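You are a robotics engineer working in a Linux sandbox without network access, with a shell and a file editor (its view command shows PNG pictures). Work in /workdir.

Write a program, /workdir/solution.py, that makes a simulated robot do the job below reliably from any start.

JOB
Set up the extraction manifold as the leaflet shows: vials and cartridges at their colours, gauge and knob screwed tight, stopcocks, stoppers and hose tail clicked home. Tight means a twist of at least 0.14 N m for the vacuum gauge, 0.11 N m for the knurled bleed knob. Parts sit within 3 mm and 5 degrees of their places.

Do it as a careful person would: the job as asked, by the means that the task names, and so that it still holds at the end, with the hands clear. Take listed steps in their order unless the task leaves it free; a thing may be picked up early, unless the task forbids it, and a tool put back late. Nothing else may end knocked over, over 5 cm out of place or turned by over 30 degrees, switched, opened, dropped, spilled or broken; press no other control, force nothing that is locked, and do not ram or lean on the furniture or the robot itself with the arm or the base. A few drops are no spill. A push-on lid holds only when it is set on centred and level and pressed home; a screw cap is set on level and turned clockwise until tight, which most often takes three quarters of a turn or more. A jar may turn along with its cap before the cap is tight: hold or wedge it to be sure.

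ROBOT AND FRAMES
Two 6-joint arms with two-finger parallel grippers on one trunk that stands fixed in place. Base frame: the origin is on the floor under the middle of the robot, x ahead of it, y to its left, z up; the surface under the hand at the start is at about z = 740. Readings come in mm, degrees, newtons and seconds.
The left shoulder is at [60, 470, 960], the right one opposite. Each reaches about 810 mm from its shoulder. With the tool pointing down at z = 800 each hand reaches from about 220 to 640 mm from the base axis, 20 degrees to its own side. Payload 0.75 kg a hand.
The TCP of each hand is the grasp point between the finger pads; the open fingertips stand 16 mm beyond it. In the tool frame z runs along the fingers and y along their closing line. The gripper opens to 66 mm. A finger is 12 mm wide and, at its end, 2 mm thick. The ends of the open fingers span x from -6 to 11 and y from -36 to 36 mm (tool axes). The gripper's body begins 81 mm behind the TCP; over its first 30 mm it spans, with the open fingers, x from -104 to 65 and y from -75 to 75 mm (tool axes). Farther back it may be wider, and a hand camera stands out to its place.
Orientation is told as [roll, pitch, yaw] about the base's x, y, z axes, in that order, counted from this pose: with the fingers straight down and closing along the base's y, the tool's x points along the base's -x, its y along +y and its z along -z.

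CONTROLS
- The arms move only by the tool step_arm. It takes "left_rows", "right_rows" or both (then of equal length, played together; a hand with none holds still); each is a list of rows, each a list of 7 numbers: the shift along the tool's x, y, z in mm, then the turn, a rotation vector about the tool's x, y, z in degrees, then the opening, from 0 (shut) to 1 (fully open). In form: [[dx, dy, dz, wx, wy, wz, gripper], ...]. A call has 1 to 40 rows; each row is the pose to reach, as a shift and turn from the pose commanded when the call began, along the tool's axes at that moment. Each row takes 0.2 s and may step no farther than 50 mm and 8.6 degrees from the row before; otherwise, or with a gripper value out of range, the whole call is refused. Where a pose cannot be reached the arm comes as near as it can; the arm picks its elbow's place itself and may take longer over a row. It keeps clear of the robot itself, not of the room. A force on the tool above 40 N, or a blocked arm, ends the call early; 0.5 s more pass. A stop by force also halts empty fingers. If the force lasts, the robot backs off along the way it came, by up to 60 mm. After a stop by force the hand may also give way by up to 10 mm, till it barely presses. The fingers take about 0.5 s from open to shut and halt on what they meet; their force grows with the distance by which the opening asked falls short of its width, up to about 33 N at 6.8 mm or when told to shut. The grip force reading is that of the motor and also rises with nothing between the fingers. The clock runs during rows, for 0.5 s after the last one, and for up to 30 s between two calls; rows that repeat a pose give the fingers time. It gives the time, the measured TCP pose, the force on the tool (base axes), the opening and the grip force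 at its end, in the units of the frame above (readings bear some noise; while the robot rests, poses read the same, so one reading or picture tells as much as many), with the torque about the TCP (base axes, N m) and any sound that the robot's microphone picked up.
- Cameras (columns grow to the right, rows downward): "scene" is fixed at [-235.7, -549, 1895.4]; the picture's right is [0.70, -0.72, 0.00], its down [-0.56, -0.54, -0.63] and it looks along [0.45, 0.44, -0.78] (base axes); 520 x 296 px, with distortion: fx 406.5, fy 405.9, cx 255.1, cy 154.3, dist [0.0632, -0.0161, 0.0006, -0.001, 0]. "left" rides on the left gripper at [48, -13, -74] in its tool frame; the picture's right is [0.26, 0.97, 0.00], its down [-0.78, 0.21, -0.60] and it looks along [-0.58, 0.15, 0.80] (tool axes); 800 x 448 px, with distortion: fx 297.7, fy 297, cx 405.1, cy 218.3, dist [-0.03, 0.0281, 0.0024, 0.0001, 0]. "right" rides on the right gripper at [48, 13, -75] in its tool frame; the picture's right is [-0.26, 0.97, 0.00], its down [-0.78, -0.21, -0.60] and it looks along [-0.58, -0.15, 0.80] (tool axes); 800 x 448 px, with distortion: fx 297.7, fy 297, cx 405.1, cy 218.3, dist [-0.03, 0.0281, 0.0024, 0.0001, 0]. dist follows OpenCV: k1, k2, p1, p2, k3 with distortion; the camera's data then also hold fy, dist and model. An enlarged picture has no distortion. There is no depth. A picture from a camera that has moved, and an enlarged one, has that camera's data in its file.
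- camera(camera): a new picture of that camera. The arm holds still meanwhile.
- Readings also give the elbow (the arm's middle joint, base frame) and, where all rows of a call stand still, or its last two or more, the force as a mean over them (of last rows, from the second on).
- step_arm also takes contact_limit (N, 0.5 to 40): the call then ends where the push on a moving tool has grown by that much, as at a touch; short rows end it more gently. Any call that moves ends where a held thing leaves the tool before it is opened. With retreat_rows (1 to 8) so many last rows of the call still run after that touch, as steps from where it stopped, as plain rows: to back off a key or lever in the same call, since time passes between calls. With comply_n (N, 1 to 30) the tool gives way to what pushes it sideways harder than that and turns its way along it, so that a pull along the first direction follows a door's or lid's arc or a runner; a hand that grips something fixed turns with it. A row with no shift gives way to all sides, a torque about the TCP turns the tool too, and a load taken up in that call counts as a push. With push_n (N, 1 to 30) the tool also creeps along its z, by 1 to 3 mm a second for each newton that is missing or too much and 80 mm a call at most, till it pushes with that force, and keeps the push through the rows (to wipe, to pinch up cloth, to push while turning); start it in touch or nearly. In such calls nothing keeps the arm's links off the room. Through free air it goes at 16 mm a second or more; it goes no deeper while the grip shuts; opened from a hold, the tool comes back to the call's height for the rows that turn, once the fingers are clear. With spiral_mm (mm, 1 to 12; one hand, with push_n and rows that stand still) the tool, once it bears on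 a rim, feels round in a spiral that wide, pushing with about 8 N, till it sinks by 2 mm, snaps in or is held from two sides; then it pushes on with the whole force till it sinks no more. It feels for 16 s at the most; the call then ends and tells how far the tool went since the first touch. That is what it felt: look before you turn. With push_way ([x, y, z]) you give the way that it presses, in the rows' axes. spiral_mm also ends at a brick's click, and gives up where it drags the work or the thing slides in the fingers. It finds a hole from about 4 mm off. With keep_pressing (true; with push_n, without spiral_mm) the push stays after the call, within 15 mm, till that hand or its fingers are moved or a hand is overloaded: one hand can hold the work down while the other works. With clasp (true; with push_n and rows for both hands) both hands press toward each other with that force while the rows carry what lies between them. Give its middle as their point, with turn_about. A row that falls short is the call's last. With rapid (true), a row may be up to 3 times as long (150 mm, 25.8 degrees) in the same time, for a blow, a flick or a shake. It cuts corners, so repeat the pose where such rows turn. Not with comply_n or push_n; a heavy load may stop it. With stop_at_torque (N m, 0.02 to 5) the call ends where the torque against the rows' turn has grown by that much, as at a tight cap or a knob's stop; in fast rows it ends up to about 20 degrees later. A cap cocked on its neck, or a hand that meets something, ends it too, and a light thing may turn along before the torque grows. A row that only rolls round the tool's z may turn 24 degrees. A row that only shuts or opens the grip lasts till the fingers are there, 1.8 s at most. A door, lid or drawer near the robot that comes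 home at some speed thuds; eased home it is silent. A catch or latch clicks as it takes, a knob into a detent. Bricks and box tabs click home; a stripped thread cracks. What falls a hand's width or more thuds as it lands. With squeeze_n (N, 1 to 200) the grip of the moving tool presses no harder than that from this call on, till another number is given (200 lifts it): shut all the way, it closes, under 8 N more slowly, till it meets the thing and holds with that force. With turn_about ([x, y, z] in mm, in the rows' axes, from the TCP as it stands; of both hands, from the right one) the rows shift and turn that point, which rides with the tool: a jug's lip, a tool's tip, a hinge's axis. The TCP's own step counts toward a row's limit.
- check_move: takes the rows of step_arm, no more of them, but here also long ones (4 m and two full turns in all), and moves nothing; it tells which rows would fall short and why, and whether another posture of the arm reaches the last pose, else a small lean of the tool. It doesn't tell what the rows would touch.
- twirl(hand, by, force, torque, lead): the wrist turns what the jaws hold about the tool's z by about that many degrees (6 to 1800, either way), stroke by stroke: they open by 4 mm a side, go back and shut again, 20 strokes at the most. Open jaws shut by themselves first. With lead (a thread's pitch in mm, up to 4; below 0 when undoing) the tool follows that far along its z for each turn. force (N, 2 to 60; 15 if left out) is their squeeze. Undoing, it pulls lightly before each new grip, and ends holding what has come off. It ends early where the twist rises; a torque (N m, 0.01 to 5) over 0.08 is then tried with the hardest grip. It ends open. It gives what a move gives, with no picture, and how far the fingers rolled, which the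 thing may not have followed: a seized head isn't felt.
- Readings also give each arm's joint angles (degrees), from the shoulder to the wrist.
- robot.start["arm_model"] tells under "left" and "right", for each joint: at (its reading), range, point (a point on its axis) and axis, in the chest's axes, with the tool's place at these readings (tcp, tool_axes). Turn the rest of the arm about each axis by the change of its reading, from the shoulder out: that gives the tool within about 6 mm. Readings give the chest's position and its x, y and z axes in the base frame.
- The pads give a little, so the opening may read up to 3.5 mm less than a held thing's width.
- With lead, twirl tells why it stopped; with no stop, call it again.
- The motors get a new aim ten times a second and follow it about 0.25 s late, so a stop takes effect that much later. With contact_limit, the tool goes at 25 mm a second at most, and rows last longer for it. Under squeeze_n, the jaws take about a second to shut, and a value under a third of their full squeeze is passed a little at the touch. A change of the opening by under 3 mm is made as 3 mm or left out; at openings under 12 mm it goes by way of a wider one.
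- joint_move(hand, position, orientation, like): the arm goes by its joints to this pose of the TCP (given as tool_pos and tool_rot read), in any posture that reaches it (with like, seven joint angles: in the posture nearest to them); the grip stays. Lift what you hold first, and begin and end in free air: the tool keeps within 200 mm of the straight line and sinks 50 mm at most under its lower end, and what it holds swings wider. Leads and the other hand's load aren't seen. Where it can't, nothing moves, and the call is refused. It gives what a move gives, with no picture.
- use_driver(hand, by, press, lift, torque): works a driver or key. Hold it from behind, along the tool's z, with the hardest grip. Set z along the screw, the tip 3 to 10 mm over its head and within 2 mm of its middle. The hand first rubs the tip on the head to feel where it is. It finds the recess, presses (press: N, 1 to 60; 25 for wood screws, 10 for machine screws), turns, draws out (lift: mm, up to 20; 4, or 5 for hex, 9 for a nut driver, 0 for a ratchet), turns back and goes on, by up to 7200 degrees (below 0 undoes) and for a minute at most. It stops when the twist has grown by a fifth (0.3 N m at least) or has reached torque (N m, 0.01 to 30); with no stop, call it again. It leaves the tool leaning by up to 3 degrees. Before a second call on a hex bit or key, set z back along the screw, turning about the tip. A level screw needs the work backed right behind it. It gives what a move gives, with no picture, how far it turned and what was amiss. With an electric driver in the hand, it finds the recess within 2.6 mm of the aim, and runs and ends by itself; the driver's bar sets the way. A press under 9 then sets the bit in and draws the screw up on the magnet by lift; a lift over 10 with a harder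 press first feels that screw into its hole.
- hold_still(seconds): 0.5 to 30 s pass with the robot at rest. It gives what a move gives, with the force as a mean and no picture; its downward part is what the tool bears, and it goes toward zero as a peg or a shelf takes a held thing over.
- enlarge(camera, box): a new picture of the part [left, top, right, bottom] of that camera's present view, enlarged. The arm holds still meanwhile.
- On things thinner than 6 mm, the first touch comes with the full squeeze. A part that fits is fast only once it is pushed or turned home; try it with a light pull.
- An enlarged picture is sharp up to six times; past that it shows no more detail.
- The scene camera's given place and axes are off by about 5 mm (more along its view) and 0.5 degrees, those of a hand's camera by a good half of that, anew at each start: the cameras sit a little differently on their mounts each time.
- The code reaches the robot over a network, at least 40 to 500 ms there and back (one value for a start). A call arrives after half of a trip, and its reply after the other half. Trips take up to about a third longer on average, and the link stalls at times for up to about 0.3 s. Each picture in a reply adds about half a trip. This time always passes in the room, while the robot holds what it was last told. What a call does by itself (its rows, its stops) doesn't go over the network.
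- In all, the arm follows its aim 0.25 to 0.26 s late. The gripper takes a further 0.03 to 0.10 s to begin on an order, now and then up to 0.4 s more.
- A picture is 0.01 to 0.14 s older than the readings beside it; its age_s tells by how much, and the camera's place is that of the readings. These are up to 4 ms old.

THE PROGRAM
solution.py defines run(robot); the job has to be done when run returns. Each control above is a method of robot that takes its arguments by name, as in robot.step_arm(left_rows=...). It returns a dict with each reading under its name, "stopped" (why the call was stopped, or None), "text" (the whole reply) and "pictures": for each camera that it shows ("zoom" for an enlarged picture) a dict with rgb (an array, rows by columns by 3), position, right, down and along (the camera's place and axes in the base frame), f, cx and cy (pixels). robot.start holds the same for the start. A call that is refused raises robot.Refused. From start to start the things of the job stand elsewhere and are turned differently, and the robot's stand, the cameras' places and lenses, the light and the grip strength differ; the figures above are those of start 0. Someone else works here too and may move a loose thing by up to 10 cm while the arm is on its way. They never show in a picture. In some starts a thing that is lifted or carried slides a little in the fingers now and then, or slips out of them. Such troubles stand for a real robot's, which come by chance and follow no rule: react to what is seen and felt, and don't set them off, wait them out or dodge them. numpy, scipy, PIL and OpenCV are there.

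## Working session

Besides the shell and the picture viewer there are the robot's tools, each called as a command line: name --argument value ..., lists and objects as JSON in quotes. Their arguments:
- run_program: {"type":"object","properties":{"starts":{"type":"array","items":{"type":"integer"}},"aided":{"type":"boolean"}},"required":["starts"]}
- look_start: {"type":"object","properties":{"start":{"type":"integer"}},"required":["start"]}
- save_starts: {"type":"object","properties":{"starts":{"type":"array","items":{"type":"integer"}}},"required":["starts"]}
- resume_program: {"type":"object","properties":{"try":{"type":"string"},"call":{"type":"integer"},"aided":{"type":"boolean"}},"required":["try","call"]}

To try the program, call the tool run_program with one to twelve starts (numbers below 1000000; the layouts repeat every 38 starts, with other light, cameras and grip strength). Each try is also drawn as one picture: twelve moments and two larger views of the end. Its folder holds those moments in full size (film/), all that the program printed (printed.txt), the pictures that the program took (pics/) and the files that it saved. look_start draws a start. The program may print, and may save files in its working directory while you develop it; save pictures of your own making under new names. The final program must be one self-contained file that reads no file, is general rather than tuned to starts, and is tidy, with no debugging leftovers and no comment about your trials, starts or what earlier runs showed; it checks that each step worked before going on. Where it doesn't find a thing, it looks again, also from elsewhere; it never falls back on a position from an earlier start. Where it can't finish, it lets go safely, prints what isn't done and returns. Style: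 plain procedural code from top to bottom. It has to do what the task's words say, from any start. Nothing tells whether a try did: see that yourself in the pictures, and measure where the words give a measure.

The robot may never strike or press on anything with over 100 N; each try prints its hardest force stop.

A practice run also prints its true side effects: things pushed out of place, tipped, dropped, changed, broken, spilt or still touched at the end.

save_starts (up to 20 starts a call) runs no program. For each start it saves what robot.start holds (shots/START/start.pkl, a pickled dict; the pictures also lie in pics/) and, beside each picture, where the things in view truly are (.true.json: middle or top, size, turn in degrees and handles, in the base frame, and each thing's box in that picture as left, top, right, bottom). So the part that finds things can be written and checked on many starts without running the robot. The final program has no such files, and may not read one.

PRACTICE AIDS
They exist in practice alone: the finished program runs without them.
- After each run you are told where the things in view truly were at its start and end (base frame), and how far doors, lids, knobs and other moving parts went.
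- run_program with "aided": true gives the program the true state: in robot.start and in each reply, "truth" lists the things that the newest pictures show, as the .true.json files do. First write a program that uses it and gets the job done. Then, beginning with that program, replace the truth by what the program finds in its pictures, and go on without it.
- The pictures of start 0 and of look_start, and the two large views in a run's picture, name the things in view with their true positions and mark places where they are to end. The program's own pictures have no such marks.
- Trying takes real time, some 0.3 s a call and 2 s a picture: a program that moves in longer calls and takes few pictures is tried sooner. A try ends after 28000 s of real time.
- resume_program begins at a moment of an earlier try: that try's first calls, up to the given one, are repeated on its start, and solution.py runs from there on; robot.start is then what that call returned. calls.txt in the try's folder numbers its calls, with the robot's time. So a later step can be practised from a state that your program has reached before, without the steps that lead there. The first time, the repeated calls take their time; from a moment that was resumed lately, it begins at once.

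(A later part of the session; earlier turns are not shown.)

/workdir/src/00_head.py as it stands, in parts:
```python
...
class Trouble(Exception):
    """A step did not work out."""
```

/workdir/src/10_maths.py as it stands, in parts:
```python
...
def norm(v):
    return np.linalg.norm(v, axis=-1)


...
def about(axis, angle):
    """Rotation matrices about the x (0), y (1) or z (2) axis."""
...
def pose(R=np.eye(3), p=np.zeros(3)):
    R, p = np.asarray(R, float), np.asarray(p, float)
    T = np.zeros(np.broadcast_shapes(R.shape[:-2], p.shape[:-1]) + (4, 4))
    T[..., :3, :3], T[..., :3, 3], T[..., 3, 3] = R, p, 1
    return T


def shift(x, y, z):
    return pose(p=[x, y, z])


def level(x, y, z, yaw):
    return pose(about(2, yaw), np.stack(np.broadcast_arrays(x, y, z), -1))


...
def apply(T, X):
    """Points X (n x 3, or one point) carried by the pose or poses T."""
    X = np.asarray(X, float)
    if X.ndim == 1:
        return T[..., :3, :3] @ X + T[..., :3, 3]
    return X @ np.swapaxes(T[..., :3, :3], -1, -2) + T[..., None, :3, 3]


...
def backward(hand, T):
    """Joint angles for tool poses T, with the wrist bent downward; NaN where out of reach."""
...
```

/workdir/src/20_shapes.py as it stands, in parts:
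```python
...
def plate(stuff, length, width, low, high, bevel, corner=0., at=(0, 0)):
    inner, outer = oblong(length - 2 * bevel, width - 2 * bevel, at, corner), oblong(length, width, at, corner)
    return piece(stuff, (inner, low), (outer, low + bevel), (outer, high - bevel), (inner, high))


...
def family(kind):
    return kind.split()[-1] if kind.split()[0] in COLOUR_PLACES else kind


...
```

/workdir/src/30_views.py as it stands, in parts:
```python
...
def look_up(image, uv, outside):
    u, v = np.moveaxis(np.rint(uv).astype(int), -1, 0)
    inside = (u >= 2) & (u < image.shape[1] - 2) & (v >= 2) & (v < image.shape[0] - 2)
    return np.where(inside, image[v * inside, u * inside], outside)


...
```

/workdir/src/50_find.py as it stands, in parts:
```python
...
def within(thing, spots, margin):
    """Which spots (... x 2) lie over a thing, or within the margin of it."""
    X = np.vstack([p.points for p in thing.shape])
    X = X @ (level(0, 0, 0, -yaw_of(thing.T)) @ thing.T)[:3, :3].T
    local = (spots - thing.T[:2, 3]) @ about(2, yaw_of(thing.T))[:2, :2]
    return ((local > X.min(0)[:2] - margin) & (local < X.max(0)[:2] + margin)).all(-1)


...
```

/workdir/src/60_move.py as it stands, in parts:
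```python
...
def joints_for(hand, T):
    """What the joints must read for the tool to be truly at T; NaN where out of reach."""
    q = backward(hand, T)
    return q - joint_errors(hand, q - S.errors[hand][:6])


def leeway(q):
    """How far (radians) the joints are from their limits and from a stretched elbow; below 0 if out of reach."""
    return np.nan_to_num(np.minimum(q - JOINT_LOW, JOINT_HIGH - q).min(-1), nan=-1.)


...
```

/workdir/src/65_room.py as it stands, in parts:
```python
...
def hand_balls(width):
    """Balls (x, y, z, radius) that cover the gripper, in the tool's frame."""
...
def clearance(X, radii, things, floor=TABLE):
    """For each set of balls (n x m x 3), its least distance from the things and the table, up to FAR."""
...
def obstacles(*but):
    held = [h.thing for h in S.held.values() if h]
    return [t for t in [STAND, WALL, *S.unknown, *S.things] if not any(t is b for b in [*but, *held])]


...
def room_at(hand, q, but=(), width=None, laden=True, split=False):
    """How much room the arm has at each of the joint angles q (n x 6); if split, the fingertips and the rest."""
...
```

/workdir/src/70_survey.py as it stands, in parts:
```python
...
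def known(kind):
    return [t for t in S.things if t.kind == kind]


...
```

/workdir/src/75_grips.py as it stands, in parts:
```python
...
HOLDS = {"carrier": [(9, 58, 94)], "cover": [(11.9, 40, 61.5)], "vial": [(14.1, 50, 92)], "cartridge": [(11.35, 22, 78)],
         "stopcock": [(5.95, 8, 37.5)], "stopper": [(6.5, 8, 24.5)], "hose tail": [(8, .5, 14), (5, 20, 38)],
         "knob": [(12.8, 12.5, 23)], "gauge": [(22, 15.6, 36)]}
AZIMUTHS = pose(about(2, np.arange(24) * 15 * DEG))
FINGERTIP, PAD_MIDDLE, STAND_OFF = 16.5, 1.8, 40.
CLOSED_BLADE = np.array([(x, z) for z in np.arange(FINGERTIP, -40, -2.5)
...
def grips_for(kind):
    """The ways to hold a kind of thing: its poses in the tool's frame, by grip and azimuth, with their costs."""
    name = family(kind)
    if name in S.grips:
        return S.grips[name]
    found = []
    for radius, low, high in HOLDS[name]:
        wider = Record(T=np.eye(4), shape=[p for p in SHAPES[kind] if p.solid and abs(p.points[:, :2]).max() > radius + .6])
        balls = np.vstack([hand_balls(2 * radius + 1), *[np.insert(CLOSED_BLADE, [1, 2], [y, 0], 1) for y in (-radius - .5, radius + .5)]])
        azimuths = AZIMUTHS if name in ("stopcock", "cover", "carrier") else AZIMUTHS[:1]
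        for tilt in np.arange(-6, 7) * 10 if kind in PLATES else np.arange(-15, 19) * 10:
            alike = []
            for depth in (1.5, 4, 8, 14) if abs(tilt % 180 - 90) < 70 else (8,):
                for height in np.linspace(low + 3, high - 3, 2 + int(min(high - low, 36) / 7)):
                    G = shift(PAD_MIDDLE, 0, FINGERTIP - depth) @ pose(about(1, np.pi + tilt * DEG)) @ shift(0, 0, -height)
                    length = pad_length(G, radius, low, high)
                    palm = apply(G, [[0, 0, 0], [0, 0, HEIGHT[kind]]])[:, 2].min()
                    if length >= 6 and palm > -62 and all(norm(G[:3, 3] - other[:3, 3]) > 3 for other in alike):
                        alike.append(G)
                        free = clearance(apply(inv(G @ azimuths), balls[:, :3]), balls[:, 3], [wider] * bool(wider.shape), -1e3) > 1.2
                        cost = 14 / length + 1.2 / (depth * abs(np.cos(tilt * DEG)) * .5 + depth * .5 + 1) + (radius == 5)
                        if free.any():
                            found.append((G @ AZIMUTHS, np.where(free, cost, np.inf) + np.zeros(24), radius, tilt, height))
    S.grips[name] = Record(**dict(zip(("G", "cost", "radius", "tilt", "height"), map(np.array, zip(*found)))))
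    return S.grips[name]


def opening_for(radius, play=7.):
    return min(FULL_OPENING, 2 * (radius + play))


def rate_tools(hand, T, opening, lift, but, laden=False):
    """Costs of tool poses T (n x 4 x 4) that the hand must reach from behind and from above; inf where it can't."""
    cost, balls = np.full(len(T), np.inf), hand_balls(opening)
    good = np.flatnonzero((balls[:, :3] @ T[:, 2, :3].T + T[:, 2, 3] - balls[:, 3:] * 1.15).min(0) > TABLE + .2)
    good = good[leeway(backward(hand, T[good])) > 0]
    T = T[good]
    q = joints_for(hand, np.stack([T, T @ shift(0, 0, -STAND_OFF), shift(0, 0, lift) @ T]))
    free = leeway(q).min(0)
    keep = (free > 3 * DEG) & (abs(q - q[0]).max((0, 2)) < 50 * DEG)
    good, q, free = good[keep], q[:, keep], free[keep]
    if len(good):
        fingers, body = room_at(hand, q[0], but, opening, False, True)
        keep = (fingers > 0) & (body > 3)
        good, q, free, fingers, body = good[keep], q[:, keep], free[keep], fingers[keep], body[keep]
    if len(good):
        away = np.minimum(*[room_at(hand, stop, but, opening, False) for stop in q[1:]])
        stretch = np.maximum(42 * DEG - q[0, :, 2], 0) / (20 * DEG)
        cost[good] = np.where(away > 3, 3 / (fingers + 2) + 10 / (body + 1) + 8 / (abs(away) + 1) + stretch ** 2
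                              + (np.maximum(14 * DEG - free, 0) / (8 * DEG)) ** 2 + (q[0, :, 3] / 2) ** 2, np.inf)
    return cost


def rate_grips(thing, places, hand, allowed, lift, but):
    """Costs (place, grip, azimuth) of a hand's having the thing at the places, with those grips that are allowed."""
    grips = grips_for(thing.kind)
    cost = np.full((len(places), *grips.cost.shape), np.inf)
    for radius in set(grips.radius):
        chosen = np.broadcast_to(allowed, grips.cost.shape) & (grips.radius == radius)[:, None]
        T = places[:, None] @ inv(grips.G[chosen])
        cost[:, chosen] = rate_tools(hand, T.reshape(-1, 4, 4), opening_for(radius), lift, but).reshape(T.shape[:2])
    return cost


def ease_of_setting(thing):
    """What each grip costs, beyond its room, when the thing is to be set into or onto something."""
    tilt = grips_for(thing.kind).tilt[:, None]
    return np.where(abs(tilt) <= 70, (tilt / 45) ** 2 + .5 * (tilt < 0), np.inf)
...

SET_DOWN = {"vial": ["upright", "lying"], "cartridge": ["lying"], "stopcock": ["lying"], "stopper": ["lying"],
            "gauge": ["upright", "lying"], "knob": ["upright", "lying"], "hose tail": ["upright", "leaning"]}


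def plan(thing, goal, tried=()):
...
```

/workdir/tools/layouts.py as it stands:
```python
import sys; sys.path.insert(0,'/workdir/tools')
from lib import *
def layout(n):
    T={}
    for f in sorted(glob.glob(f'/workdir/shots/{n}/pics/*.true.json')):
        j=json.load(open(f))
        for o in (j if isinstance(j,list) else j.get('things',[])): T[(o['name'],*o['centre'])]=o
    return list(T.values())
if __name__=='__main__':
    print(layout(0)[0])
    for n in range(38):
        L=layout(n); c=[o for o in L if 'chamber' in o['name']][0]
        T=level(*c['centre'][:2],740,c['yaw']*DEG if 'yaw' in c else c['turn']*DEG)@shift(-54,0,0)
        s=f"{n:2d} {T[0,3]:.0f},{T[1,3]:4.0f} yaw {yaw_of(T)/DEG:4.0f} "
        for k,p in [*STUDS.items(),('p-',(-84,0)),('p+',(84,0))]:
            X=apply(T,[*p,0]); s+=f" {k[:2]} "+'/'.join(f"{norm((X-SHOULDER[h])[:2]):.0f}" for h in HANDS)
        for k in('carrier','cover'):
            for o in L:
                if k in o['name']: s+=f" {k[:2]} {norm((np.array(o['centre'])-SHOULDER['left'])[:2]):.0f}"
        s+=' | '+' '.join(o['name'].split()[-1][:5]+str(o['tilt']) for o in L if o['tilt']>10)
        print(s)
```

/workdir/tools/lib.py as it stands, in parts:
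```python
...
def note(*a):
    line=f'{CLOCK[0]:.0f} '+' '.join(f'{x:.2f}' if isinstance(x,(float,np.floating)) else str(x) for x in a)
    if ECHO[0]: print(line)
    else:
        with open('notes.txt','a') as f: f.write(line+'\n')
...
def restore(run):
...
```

```bash
cd /workdir && python - <<'E'
s=open('src/75_grips.py').read()
a=s.index('def opening_for'); 
s=s[:a]+'''def opening_for(radius, play=7.):
    return min(FULL_OPENING, 2 * (radius + play))


def stand_off(kind, G):
    """How far the hand must draw back from a grip to be clear of the thing."""
    ends = apply(G, [[0, 0, 0], [0, 0, HEIGHT[kind]]])[..., 2].min(-1)
    return np.clip(FINGERTIP + 12 + HOLDS[family(kind)][0][0] * np.hypot(G[..., 0, 2], G[..., 1, 2]) - ends, 32, 100)


def rate_tools(hand, T, back, opening, lift, but):
    """Costs of tool poses T (n x 4 x 4) that the hand must reach from so far back and from above; inf where it can't."""
    cost, balls = np.full(len(T), np.inf), hand_balls(opening)
    good = np.flatnonzero((balls[:, :3] @ T[:, 2, :3].T + T[:, 2, 3] - balls[:, 3:] * 1.15).min(0) > TABLE + .2)
    good = good[leeway(backward(hand, T[good])) > 0]
    T, back = T[good], np.broadcast_to(back, len(cost))[good]
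    q = joints_for(hand, np.stack([T, T @ pose(p=-back[:, None] * EZ), shift(0, 0, lift) @ T]))
    free = leeway(q).min(0)
    keep = (free > 3 * DEG) & (abs(q - q[0]).max((0, 2)) < 50 * DEG)
    good, q, free = good[keep], q[:, keep], free[keep]
    if len(good):
        fingers, body = room_at(hand, q[0], but, opening, False, True)
        keep = (fingers > 0) & (body > 3)
        good, q, free, fingers, body = good[keep], q[:, keep], free[keep], fingers[keep], body[keep]
    if len(good):
        away = np.minimum(*[np.minimum(*room_at(hand, stop, but, opening, False, True)) for stop in q[1:]])
        stretch = np.maximum(42 * DEG - q[0, :, 2], 0) / (20 * DEG)
        cost[good] = np.where(away > 3, 3 / (fingers + 2) + 10 / (body + 1) + 8 / (abs(away) + 1) + stretch ** 2
                              + (np.maximum(14 * DEG - free, 0) / (8 * DEG)) ** 2 + (q[0, :, 3] / 2) ** 2, np.inf)
    return cost


def rate_grips(thing, poses, hand, allowed, lift=25.):
    """Costs (pose, grip, azimuth) of a hand's having the thing at the poses, with those grips that are allowed."""
    grips = grips_for(thing.kind)
    cost = np.full((len(poses), *grips.cost.shape), np.inf)
    for radius in set(grips.radius):
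        chosen = np.broadcast_to(allowed, grips.cost.shape) & (grips.radius == radius)[:, None]
        T = poses[:, None] @ inv(grips.G[chosen])
        back = np.tile(stand_off(thing.kind, grips.G[chosen]), len(poses))
        cost[:, chosen] = rate_tools(hand, T.reshape(-1, 4, 4), back, opening_for(radius), lift, [thing]).reshape(T.shape[:2])
    return cost


def place_on(plate, at, sunk, lift=25., mode=None, floor=None, cost=0.):
    """A place for a thing: its pose on a plate (None: in the base frame), how deep it goes in, and from how high."""
    return Record(plate=plate, at=at, sunk=sunk, lift=lift, mode=mode, floor=floor, cost=cost)


def pose_at(place):
    return place.plate.T @ place.at if place.plate else place.at


def free_holes(thing):
    """The places for a thing in those holes of the tray that are empty."""
    tray = known("tray")[0]
    holes = [place_on(tray, shift(x, y, TRAY_TOP) @ mode.T, mode.sunk, 25, mode, tray.T[2, 3] + TRAY_TOP)
             for mode in RESTS[thing.kind] if mode.sunk for x, y in TRAY_HOLES]
    others = [t for t in S.things if t.kind in RESTS and t is not thing]
    holes = [hole for hole in holes if not any(within(t, pose_at(hole)[:2, 3], 12) for t in others)]
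    return sorted(holes, key=lambda hole: norm(pose_at(hole)[:3, 3] - SHOULDER["left"]))


def free_spots(thing, count):
    """Some places for a thing on bare spots of the table and the tray."""
    spots = S.random.uniform(*BENCH, (6000, 2))
    ring = spots[:, None] + np.r_[[[0, 0]], CIRCLE[::3], CIRCLE[::6] / 2] * (HEIGHT[thing.kind] / 2 + 16)
    tray = known("tray")[0]
    on_tray = within(tray, ring, -2).all(1)
    floor = np.where(on_tray, tray.T[2, 3] + TRAY_TOP, TABLE)
    level_ground = look_up(S.table_top, (spots[:, None] + CIRCLE[::4] * (HEIGHT[thing.kind] / 2 + 30) - BENCH[0]) / 4, 0).all(1)
    X = np.concatenate([ring, np.broadcast_to(floor[:, None, None] + 5, (*ring.shape[:2], 1))], 2)
    room = clearance(X, 0, obstacles(thing), 0)
    apart = np.max([norm(spots - SHOULDER[h][:2]) for h in HANDS], 0)
    good = np.flatnonzero((on_tray | level_ground) & (room > 4))
    good = good[np.argsort(apart[good] + S.random.uniform(0, 160, len(good)))[:count]]
    modes = [m for m in RESTS[thing.kind] if m.name in SET_DOWN[family(thing.kind)]]
    return [place_on(None, level(*spots[k], floor[k], S.random.uniform(0, 2 * np.pi)) @ mode.T, 0, 25, mode, floor[k],
                     (mode.name != "upright") * 2 + on_tray[k] * 1.5)
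            for k in good for mode in [modes[S.random.integers(len(modes))]]]


def plan(thing, goal, holding=None):
    """The next move on a thing's way to its goal: the hand, its grip, and the place to take the thing to."""
    grips, keyed = grips_for(thing.kind), thing.kind in KEYED
    tilt = grips.tilt[:, None]
    setting = np.where(abs(tilt) <= 70, (tilt / 45) ** 2 + .5 * (tilt < 0), np.inf)

    def any_way_round(cost):
        return cost if keyed else cost.min(-1, keepdims=True)

    take = {h: grips.cost + rate_grips(thing, thing.T[None], h, np.isfinite(grips.cost))[0] for h in HANDS}
    deliver = {h: setting + any_way_round(rate_grips(thing, pose_at(goal)[None], h, np.isfinite(setting), goal.lift)[0]) for h in HANDS}
    for hand, G in thing.tried:
        take[hand] += 2 * np.exp(-(norm(gap(G, grips.G)[..., 3:]) / .4) ** 2)
    moves = [(cost.min(), h, cost, goal) for h in HANDS for cost in [take[h] + deliver[h]]]

    def by_way_of(stops):
        poses = np.array([pose_at(stop) for stop in stops])
        tools = {h: rate_grips(thing, poses, h, np.isfinite(np.minimum(take[h], deliver[h])).any(1, keepdims=True)) for h in HANDS}
        for k, stop in enumerate(stops):
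            for a in range(24 if keyed and stop.plate else 1):
                there = {h: np.roll(tools[h][k], a, -1) for h in HANDS}
                rest = min(30 + norm(poses[k, :2, 3] - pose_at(goal)[:2, 3]) / 50, *[(grips.cost + deliver[h] + there[h]).min() for h in HANDS])
                for h in HANDS:
                    cost = take[h] + any_way_round(there[h]) + (setting if stop.plate else 0)
                    yield cost.min() + stop.cost + rest + 1, h, cost, Record(**{**vars(stop), "at": stop.at @ AZIMUTHS[a]})

    for worth, count in ((9, 0), (16, 20), (24, 60)) if thing.kind in RESTS else ():
        if min(m[0] for m in moves) > worth:
            stops = free_spots(thing, count) if count else free_holes(thing)[:3] + [Record(**{**vars(goal), "cost": 2})] * keyed
            moves += by_way_of(stops) if stops else []
    total, hand, cost, place = min(moves, key=lambda m: m[0])
    if not np.isfinite(total):
        raise Trouble(f"no grip for the {thing.kind}")
    k, a = np.unravel_index(cost.argmin(), cost.shape)
    note("plan", thing.kind, hand, "tilt", grips.tilt[k], "height", grips.height[k], "grip", grips.cost[k, a], "take", take[hand][k, a], "total", total,
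         "direct", min(m[0] for m in moves[:2]), place is not goal and (place.mode and place.mode.name, pose_at(place)[:3, 3].round()))
    return Record(hand=hand, G=grips.G[k, a], radius=grips.radius[k], place=place)
'''
s=s.replace('FINGERTIP, PAD_MIDDLE, STAND_OFF = 16.5, 1.8, 40.','''SET_DOWN = {"vial": ["upright", "lying"], "cartridge": ["lying"], "stopcock": ["lying"], "stopper": ["lying"],
            "gauge": ["upright", "lying"], "knob": ["upright", "lying"], "hose tail": ["upright", "leaning"]}
KEYED = ("stopcock", "cover", "carrier")
FINGERTIP, PAD_MIDDLE = 16.5, 1.8''').replace('if name in ("stopcock", "cover", "carrier") else','if name in KEYED else')
open('src/75_grips.py','w').write(s)
E
cat > src/90_job.py <<'E'


# ------------------------------------------------------------------ the job

CHAMBER_FLOOR, CARRIER_FLOOR = 5., 4.


def seats():
    """For each step of the leaflet, the kinds of things that it takes and their places."""
    chamber, carrier, cover = (known(kind)[0] for kind in ("chamber", "carrier", "cover"))
    return [[("hose tail", place_on(chamber, shift(*STUDS["hose tail"], BLOCK_TOP), 9.6))],
            [(kind, place_on(chamber, shift(*STUDS[kind], BLOCK_TOP), 11)) for kind in ("knob", "gauge")],
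            [("carrier", place_on(chamber, shift(0, 0, CHAMBER_FLOOR), RIM - CHAMBER_FLOOR, 128))],
            [(colour + " vial", place_on(carrier, shift(*at, CARRIER_FLOOR), CARRIER_TOP - CARRIER_FLOOR, 122)) for colour, at in PORTS.items()],
            [("cover", place_on(chamber, shift(0, 0, RIM - COVER_UNDERSIDE), COVER_UNDERSIDE, 44))],
            [("stopper", place_on(cover, shift(*at, PORT_TOP - 8), 8)) for at in SPARE_PORTS],
            [("stopcock", place_on(cover, shift(*at, PORT_TOP - 8), 8)) for at in PORTS.values()],
            [(colour + " cartridge", place_on(cover, shift(*at, PORT_TOP + 20), 10)) for colour, at in PORTS.items()]]
E
cat > tools/t_plan.py <<'E'
import sys; sys.path.insert(0,'/workdir/tools')
from lib import *
import lib
from layouts import layout
def from_truth(n):
    restore('W_start0'); S.errors={h:np.zeros(15) for h in HANDS}; keep=[t for t in S.things if t.kind=='leaflet']; S.things=[]
    for o in layout(n):
        w=o['name'].split(); k=next((k for k in SHAPES if all(x in w for x in k.split())),None)
        if 'gauge' in w: k='gauge'
        if k is None: print('?',o['name']); continue
        c=np.array(o['centre']); yaw=o['yaw']*DEG; z=o['foot_top_z'][0]
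        if k in PLATES: S.things.append(Record(kind=k,shape=SHAPES[k],T=level(*c[:2],740,yaw)@shift(-54*(k=='chamber'),0,0)))
        elif k in RESTS:
            modes=[m for m in RESTS[k] if (m.name in('lying',))==(o['tilt']>45)]
            m=next((m for m in modes if bool(m.sunk)==(745<z<754)),modes[0])
            S.things.append(Record(kind=k,shape=SHAPES[k],T=level(*c[:2],758 if z>745 else 740,yaw if o['tilt']>45 else S.random.uniform(0,6))@m.T,mode=m))
    return S.things
def play(verbose=True):
    for h in HANDS: S.q[h]=joints_for(h,pose(about(2,SIDE[h]*.5)@TOOL_DOWN,PARKING[h]))
    done=[]
    for t in S.things: t.tried=[]
    for step in seats():
        for kind,g in sorted(step,key=lambda s:-min(norm(pose_at(s[1])[:3,3]-SHOULDER[h]) for h in HANDS)):
            t=next((t for t in known(kind) if not any(t is d for d in done)),None)
            if t is None: continue
            done.append(t)
            for n in range(5):
                t0=time.time()
                try: m=plan(t,g)
                except Trouble as e: print('   !!!!',t.kind,e,getattr(t,'mode',Record(name='')).name,t.T[:3,3]); break
                if time.time()-t0>4: print('     ',round(time.time()-t0,1),'s')
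                t.T=pose_at(m.place); t.mode=m.place.mode or Record(name='port')
                if m.place is g: break
            t.T=pose_at(g)
if __name__=='__main__':
    for n in sys.argv[1:]:
        restore(f'W_start{n}'); S.grips={}; S.load=dict.fromkeys(HANDS,0.); print('=====',n); play()
E
python tools/t_plan.py 30 8 > /tmp/a.txt & python tools/t_plan.py 21 > /tmp/b.txt; wait; cat /tmp/a.txt /tmp/b.txt | cut -c1-170
```

```text
===== 30
0 plan hose tail left tilt 30 height 31.00 grip 2.05 take 2.93 total 4.34 direct 4.34 False
0 plan gauge right tilt 30 height 28.20 grip 0.79 take 1.46 total 36.07 direct inf ('upright', array([468.,   0., 740.]))
      13.7 s
0 plan gauge left tilt 30 height 28.20 grip 0.99 take 1.78 total 36.03 direct inf ('upright', array([467.,  46., 740.]))
      20.3 s
0 plan gauge left tilt 30 height 28.20 grip 0.99 take 1.72 total 36.34 direct inf ('upright', array([468.,  -0., 740.]))
      19.8 s
0 plan gauge right tilt 30 height 28.20 grip 0.99 take 1.68 total 36.27 direct inf ('upright', array([446.,  23., 740.]))
      14.9 s
0 plan gauge right tilt 30 height 23.40 grip 0.82 take 1.46 total 36.06 direct inf ('upright', array([453.,  19., 740.]))
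      16.1 s
0 plan knob left tilt 40 height 15.50 grip 2.07 take 4.57 total 9.24 direct 9.24 False
0 plan carrier left tilt 0 height 71.00 grip 0.63 take 0.98 total 1.58 direct 1.58 False
0 plan blue vial left tilt 10 height 77.00 grip 0.76 take 1.28 total 2.80 direct 2.80 False
0 plan green vial left tilt 0 height 71.00 grip 0.63 take 1.03 total 2.50 direct 2.50 False
0 plan yellow vial left tilt 0 height 71.00 grip 0.63 take 0.98 total 2.45 direct 2.45 False
0 plan red vial left tilt 0 height 71.00 grip 0.63 take 0.98 total 2.45 direct 2.45 False
0 plan cover left tilt 0 height 50.75 grip 0.91 take 1.28 total 1.66 direct 1.66 False
0 plan stopper right tilt 90 height 14.50 grip 2.02 take 3.64 total 13.99 direct inf ('lying', array([350., -42., 747.]))
0 plan stopper left tilt 50 height 14.50 grip 2.09 take 3.92 total 6.39 direct 6.39 False
0 plan stopper right tilt 0 height 21.50 grip 1.47 take 2.37 total 9.35 direct inf ('plugged', array([439., -93., 750.]))
0 plan stopper left tilt 40 height 21.50 grip 1.37 take 3.43 total 5.12 direct 5.12 False
0 plan stopcock right tilt 110 height 34.50 grip 2.07 take 4.60 total 43.59 direct inf ('lying', array([392.,  15., 746.]))
      6.6 s
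0 plan stopcock left tilt -70 height 29.80 grip 2.15 take 3.48 total 13.02 direct inf (None, array([551., 158., 869.]))
0 plan stopcock left tilt 10 height 29.80 grip 1.04 take 1.75 total 2.42 direct 2.42 False
0 plan stopcock right tilt 0 height 29.80 grip 1.07 take 1.96 total 7.81 direct inf ('plugged', array([439., -93., 750.]))
0 plan stopcock left tilt 40 height 34.50 grip 1.37 take 2.55 total 4.27 direct 4.27 False
0 plan stopcock right tilt 10 height 29.80 grip 1.04 take 1.91 total 7.77 direct inf ('plugged', array([439., -93., 750.]))
      4.8 s
0 plan stopcock left tilt 40 height 34.50 grip 1.37 take 2.55 total 4.18 direct 4.18 False
0 plan stopcock right tilt 10 height 29.80 grip 1.04 take 1.75 total 7.47 direct inf ('plugged', array([439., -93., 750.]))
      5.9 s
0 plan stopcock left tilt 40 height 34.50 grip 1.37 take 2.55 total 4.08 direct 4.08 False
0 plan blue cartridge right tilt 30 height 33.33 grip 0.59 take 1.89 total 7.27 direct inf ('plugged', array([439., -93., 748.]))
0 plan blue cartridge left tilt 40 height 41.67 grip 0.82 take 1.81 total 3.08 direct 3.08 False
   !!!! green cartridge no grip for the green cartridge lying [580.2  -69.41 748.45]
0 plan yellow cartridge right tilt 0 height 33.33 grip 0.63 take 1.07 total 5.78 direct inf ('plugged', array([439., -93., 748.]))
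0 plan yellow cartridge left tilt 40 height 41.67 grip 0.82 take 1.81 total 3.17 direct 3.17 False
0 plan red cartridge right tilt 10 height 33.33 grip 0.63 take 1.51 total 6.47 direct inf ('plugged', array([439., -93., 748.]))
0 plan red cartridge left tilt 40 height 41.67 grip 0.82 take 1.81 total 3.35 direct 3.35 False
===== 8
0 plan hose tail left tilt -50 height 7.25 grip 2.18 take 3.97 total 8.26 direct 8.26 False
0 plan gauge right tilt 50 height 28.20 grip 2.09 take 3.74 total 7.79 direct 7.79 False
0 plan knob right tilt 30 height 15.50 grip 2.15 take 2.90 total 7.74 direct 7.74 False
0 plan carrier left tilt 0 height 71.00 grip 0.63 take 1.04 total 1.64 direct 1.64 False
0 plan blue vial left tilt 0 height 71.00 grip 0.63 take 1.00 total 2.47 direct 2.47 False
0 plan green vial left tilt 0 height 83.00 grip 0.98 take 1.45 total 2.63 direct 2.63 False
0 plan yellow vial left tilt 0 height 71.00 grip 0.63 take 0.98 total 2.45 direct 2.45 False
0 plan red vial left tilt 0 height 71.00 grip 0.63 take 0.98 total 2.45 direct 2.45 False
0 plan cover left tilt 0 height 50.75 grip 0.91 take 1.27 total 1.66 direct 1.66 False
0 plan stopper left tilt 30 height 21.50 grip 1.36 take 3.58 total 4.84 direct 4.84 False
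0 plan stopper right tilt 90 height 14.50 grip 2.02 take 3.19 total 13.97 direct inf ('lying', array([282.,  -1., 747.]))
0 plan stopper left tilt -60 height 14.50 grip 2.12 take 3.53 total 6.82 direct 6.82 False
0 plan stopcock left tilt 60 height 29.80 grip 2.31 take 4.78 total 12.36 direct inf ('plugged', array([ 310., -101.,  750.]))
0 plan stopcock left tilt 20 height 34.50 grip 1.41 take 2.16 total 3.09 direct 3.09 False
0 plan stopcock right tilt 0 height 29.80 grip 1.07 take 1.98 total 6.61 direct inf ('plugged', array([ 310., -101.,  750.]))
0 plan stopcock left tilt 20 height 34.50 grip 1.41 take 2.18 total 3.02 direct 3.02 False
0 plan stopcock left tilt 40 height 34.50 grip 1.37 take 3.46 total 5.43 direct 5.43 False
0 plan stopcock right tilt 0 height 29.80 grip 1.07 take 1.76 total 6.30 direct inf ('plugged', array([ 310., -101.,  750.]))
0 plan stopcock left tilt 20 height 34.50 grip 1.41 take 2.16 total 2.96 direct 2.96 False
0 plan blue cartridge right tilt 50 height 50.00 grip 0.98 take 1.54 total 3.55 direct 3.55 False
0 plan green cartridge left tilt -40 height 50.00 grip 1.68 take 4.29 total 6.38 direct 6.38 False
0 plan yellow cartridge right tilt 50 height 50.00 grip 0.98 take 3.19 total 8.56 direct inf ('plugged', array([ 310., -101.,  748.]))
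0 plan yellow cartridge left tilt 30 height 33.33 grip 0.59 take 1.44 total 2.55 direct 2.55 False
0 plan red cartridge right tilt 30 height 33.33 grip 0.59 take 1.25 total 6.18 direct inf ('plugged', array([ 310., -101.,  748.]))
0 plan red cartridge left tilt 30 height 33.33 grip 0.59 take 1.44 total 2.69 direct 2.69 False
===== 21
0 plan hose tail right tilt 90 height 7.25 grip 2.02 take 3.22 total 16.52 direct inf ('leaning', array([427.,   8., 750.]))
0 plan hose tail left tilt -50 height 27.00 grip 2.94 take 4.99 total 8.92 direct 8.92 False
0 plan gauge right tilt 50 height 28.20 grip 2.09 take 2.78 total 8.06 direct 8.06 False
0 plan knob right tilt -40 height 20.00 grip 2.13 take 2.90 total 7.19 direct 7.19 False
0 plan carrier left tilt 0 height 71.00 grip 0.63 take 0.98 total 1.79 direct 1.79 False
0 plan blue vial left tilt 20 height 89.00 grip 1.41 take 1.78 total 3.51 direct 3.51 False
0 plan green vial left tilt 20 height 77.00 grip 0.75 take 1.44 total 3.23 direct 3.23 False
0 plan yellow vial left tilt 0 height 71.00 grip 0.63 take 0.98 total 2.45 direct 2.45 False
0 plan red vial left tilt 0 height 71.00 grip 0.63 take 0.99 total 2.46 direct 2.46 False
   !!!! cover no grip for the cover  [743.69 483.81 740.23]
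0 plan stopper right tilt 80 height 14.50 grip 1.97 take 3.46 total 14.14 direct inf ('lying', array([373., -29., 747.]))
0 plan stopper left tilt -40 height 11.00 grip 1.68 take 4.25 total 6.68 direct 6.68 False
0 plan stopper right tilt -50 height 18.00 grip 2.29 take 3.93 total 15.79 direct inf ('lying', array([357.,   9., 747.]))
0 plan stopper left tilt -50 height 11.00 grip 1.94 take 3.75 total 6.70 direct 6.70 False
0 plan stopcock right tilt 70 height 29.80 grip 2.25 take 3.51 total 14.06 direct inf (None, array([563.,  98., 869.]))
0 plan stopcock left tilt 20 height 29.80 grip 1.04 take 1.77 total 2.64 direct 2.64 False
0 plan stopcock right tilt 0 height 29.80 grip 1.07 take 1.92 total 39.74 direct inf ('plugged', array([ 435., -145.,  750.]))
      5.6 s
0 plan stopcock right tilt -50 height 29.80 grip 2.01 take 4.77 total 17.61 direct inf ('lying', array([367.,  41., 746.]))
      5.2 s
0 plan stopcock left tilt -50 height 29.80 grip 2.01 take 4.27 total 7.58 direct 7.58 False
0 plan stopcock right tilt 10 height 29.80 grip 1.04 take 1.94 total 41.11 direct inf ('plugged', array([ 495., -146.,  750.]))
      8.4 s
0 plan stopcock right tilt 50 height 29.80 grip 2.01 take 4.71 total 18.61 direct inf ('lying', array([311., 116., 746.]))
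      7.8 s
0 plan stopcock left tilt 70 height 34.50 grip 2.93 take 4.28 total 8.76 direct 8.76 False
0 plan stopcock right tilt 10 height 29.80 grip 1.04 take 1.72 total 41.68 direct inf ('plugged', array([ 495., -146.,  750.]))
      10.2 s
0 plan stopcock right tilt -50 height 29.80 grip 2.01 take 4.22 total 16.13 direct inf ('lying', array([367.,  73., 746.]))
      6.2 s
0 plan stopcock left tilt -50 height 29.80 grip 2.01 take 4.14 total 6.68 direct 6.68 False
0 plan blue cartridge right tilt 60 height 58.33 grip 1.10 take 1.86 total 5.28 direct 5.28 False
0 plan green cartridge left tilt -60 height 66.67 grip 2.04 take 5.08 total 8.40 direct 8.40 False
0 plan yellow cartridge right tilt 30 height 33.33 grip 0.59 take 1.64 total 9.37 direct inf ('plugged', array([ 435., -145.,  748.]))
0 plan yellow cartridge left tilt -50 height 58.33 grip 1.01 take 3.14 total 5.45 direct 5.45 False
0 plan red cartridge right tilt 30 height 33.33 grip 0.59 take 1.77 total 9.75 direct inf ('plugged', array([ 435., -145.,  748.]))
0 plan red cartridge left tilt -50 height 58.33 grip 1.01 take 3.14 total 5.69 direct 5.69 False
```

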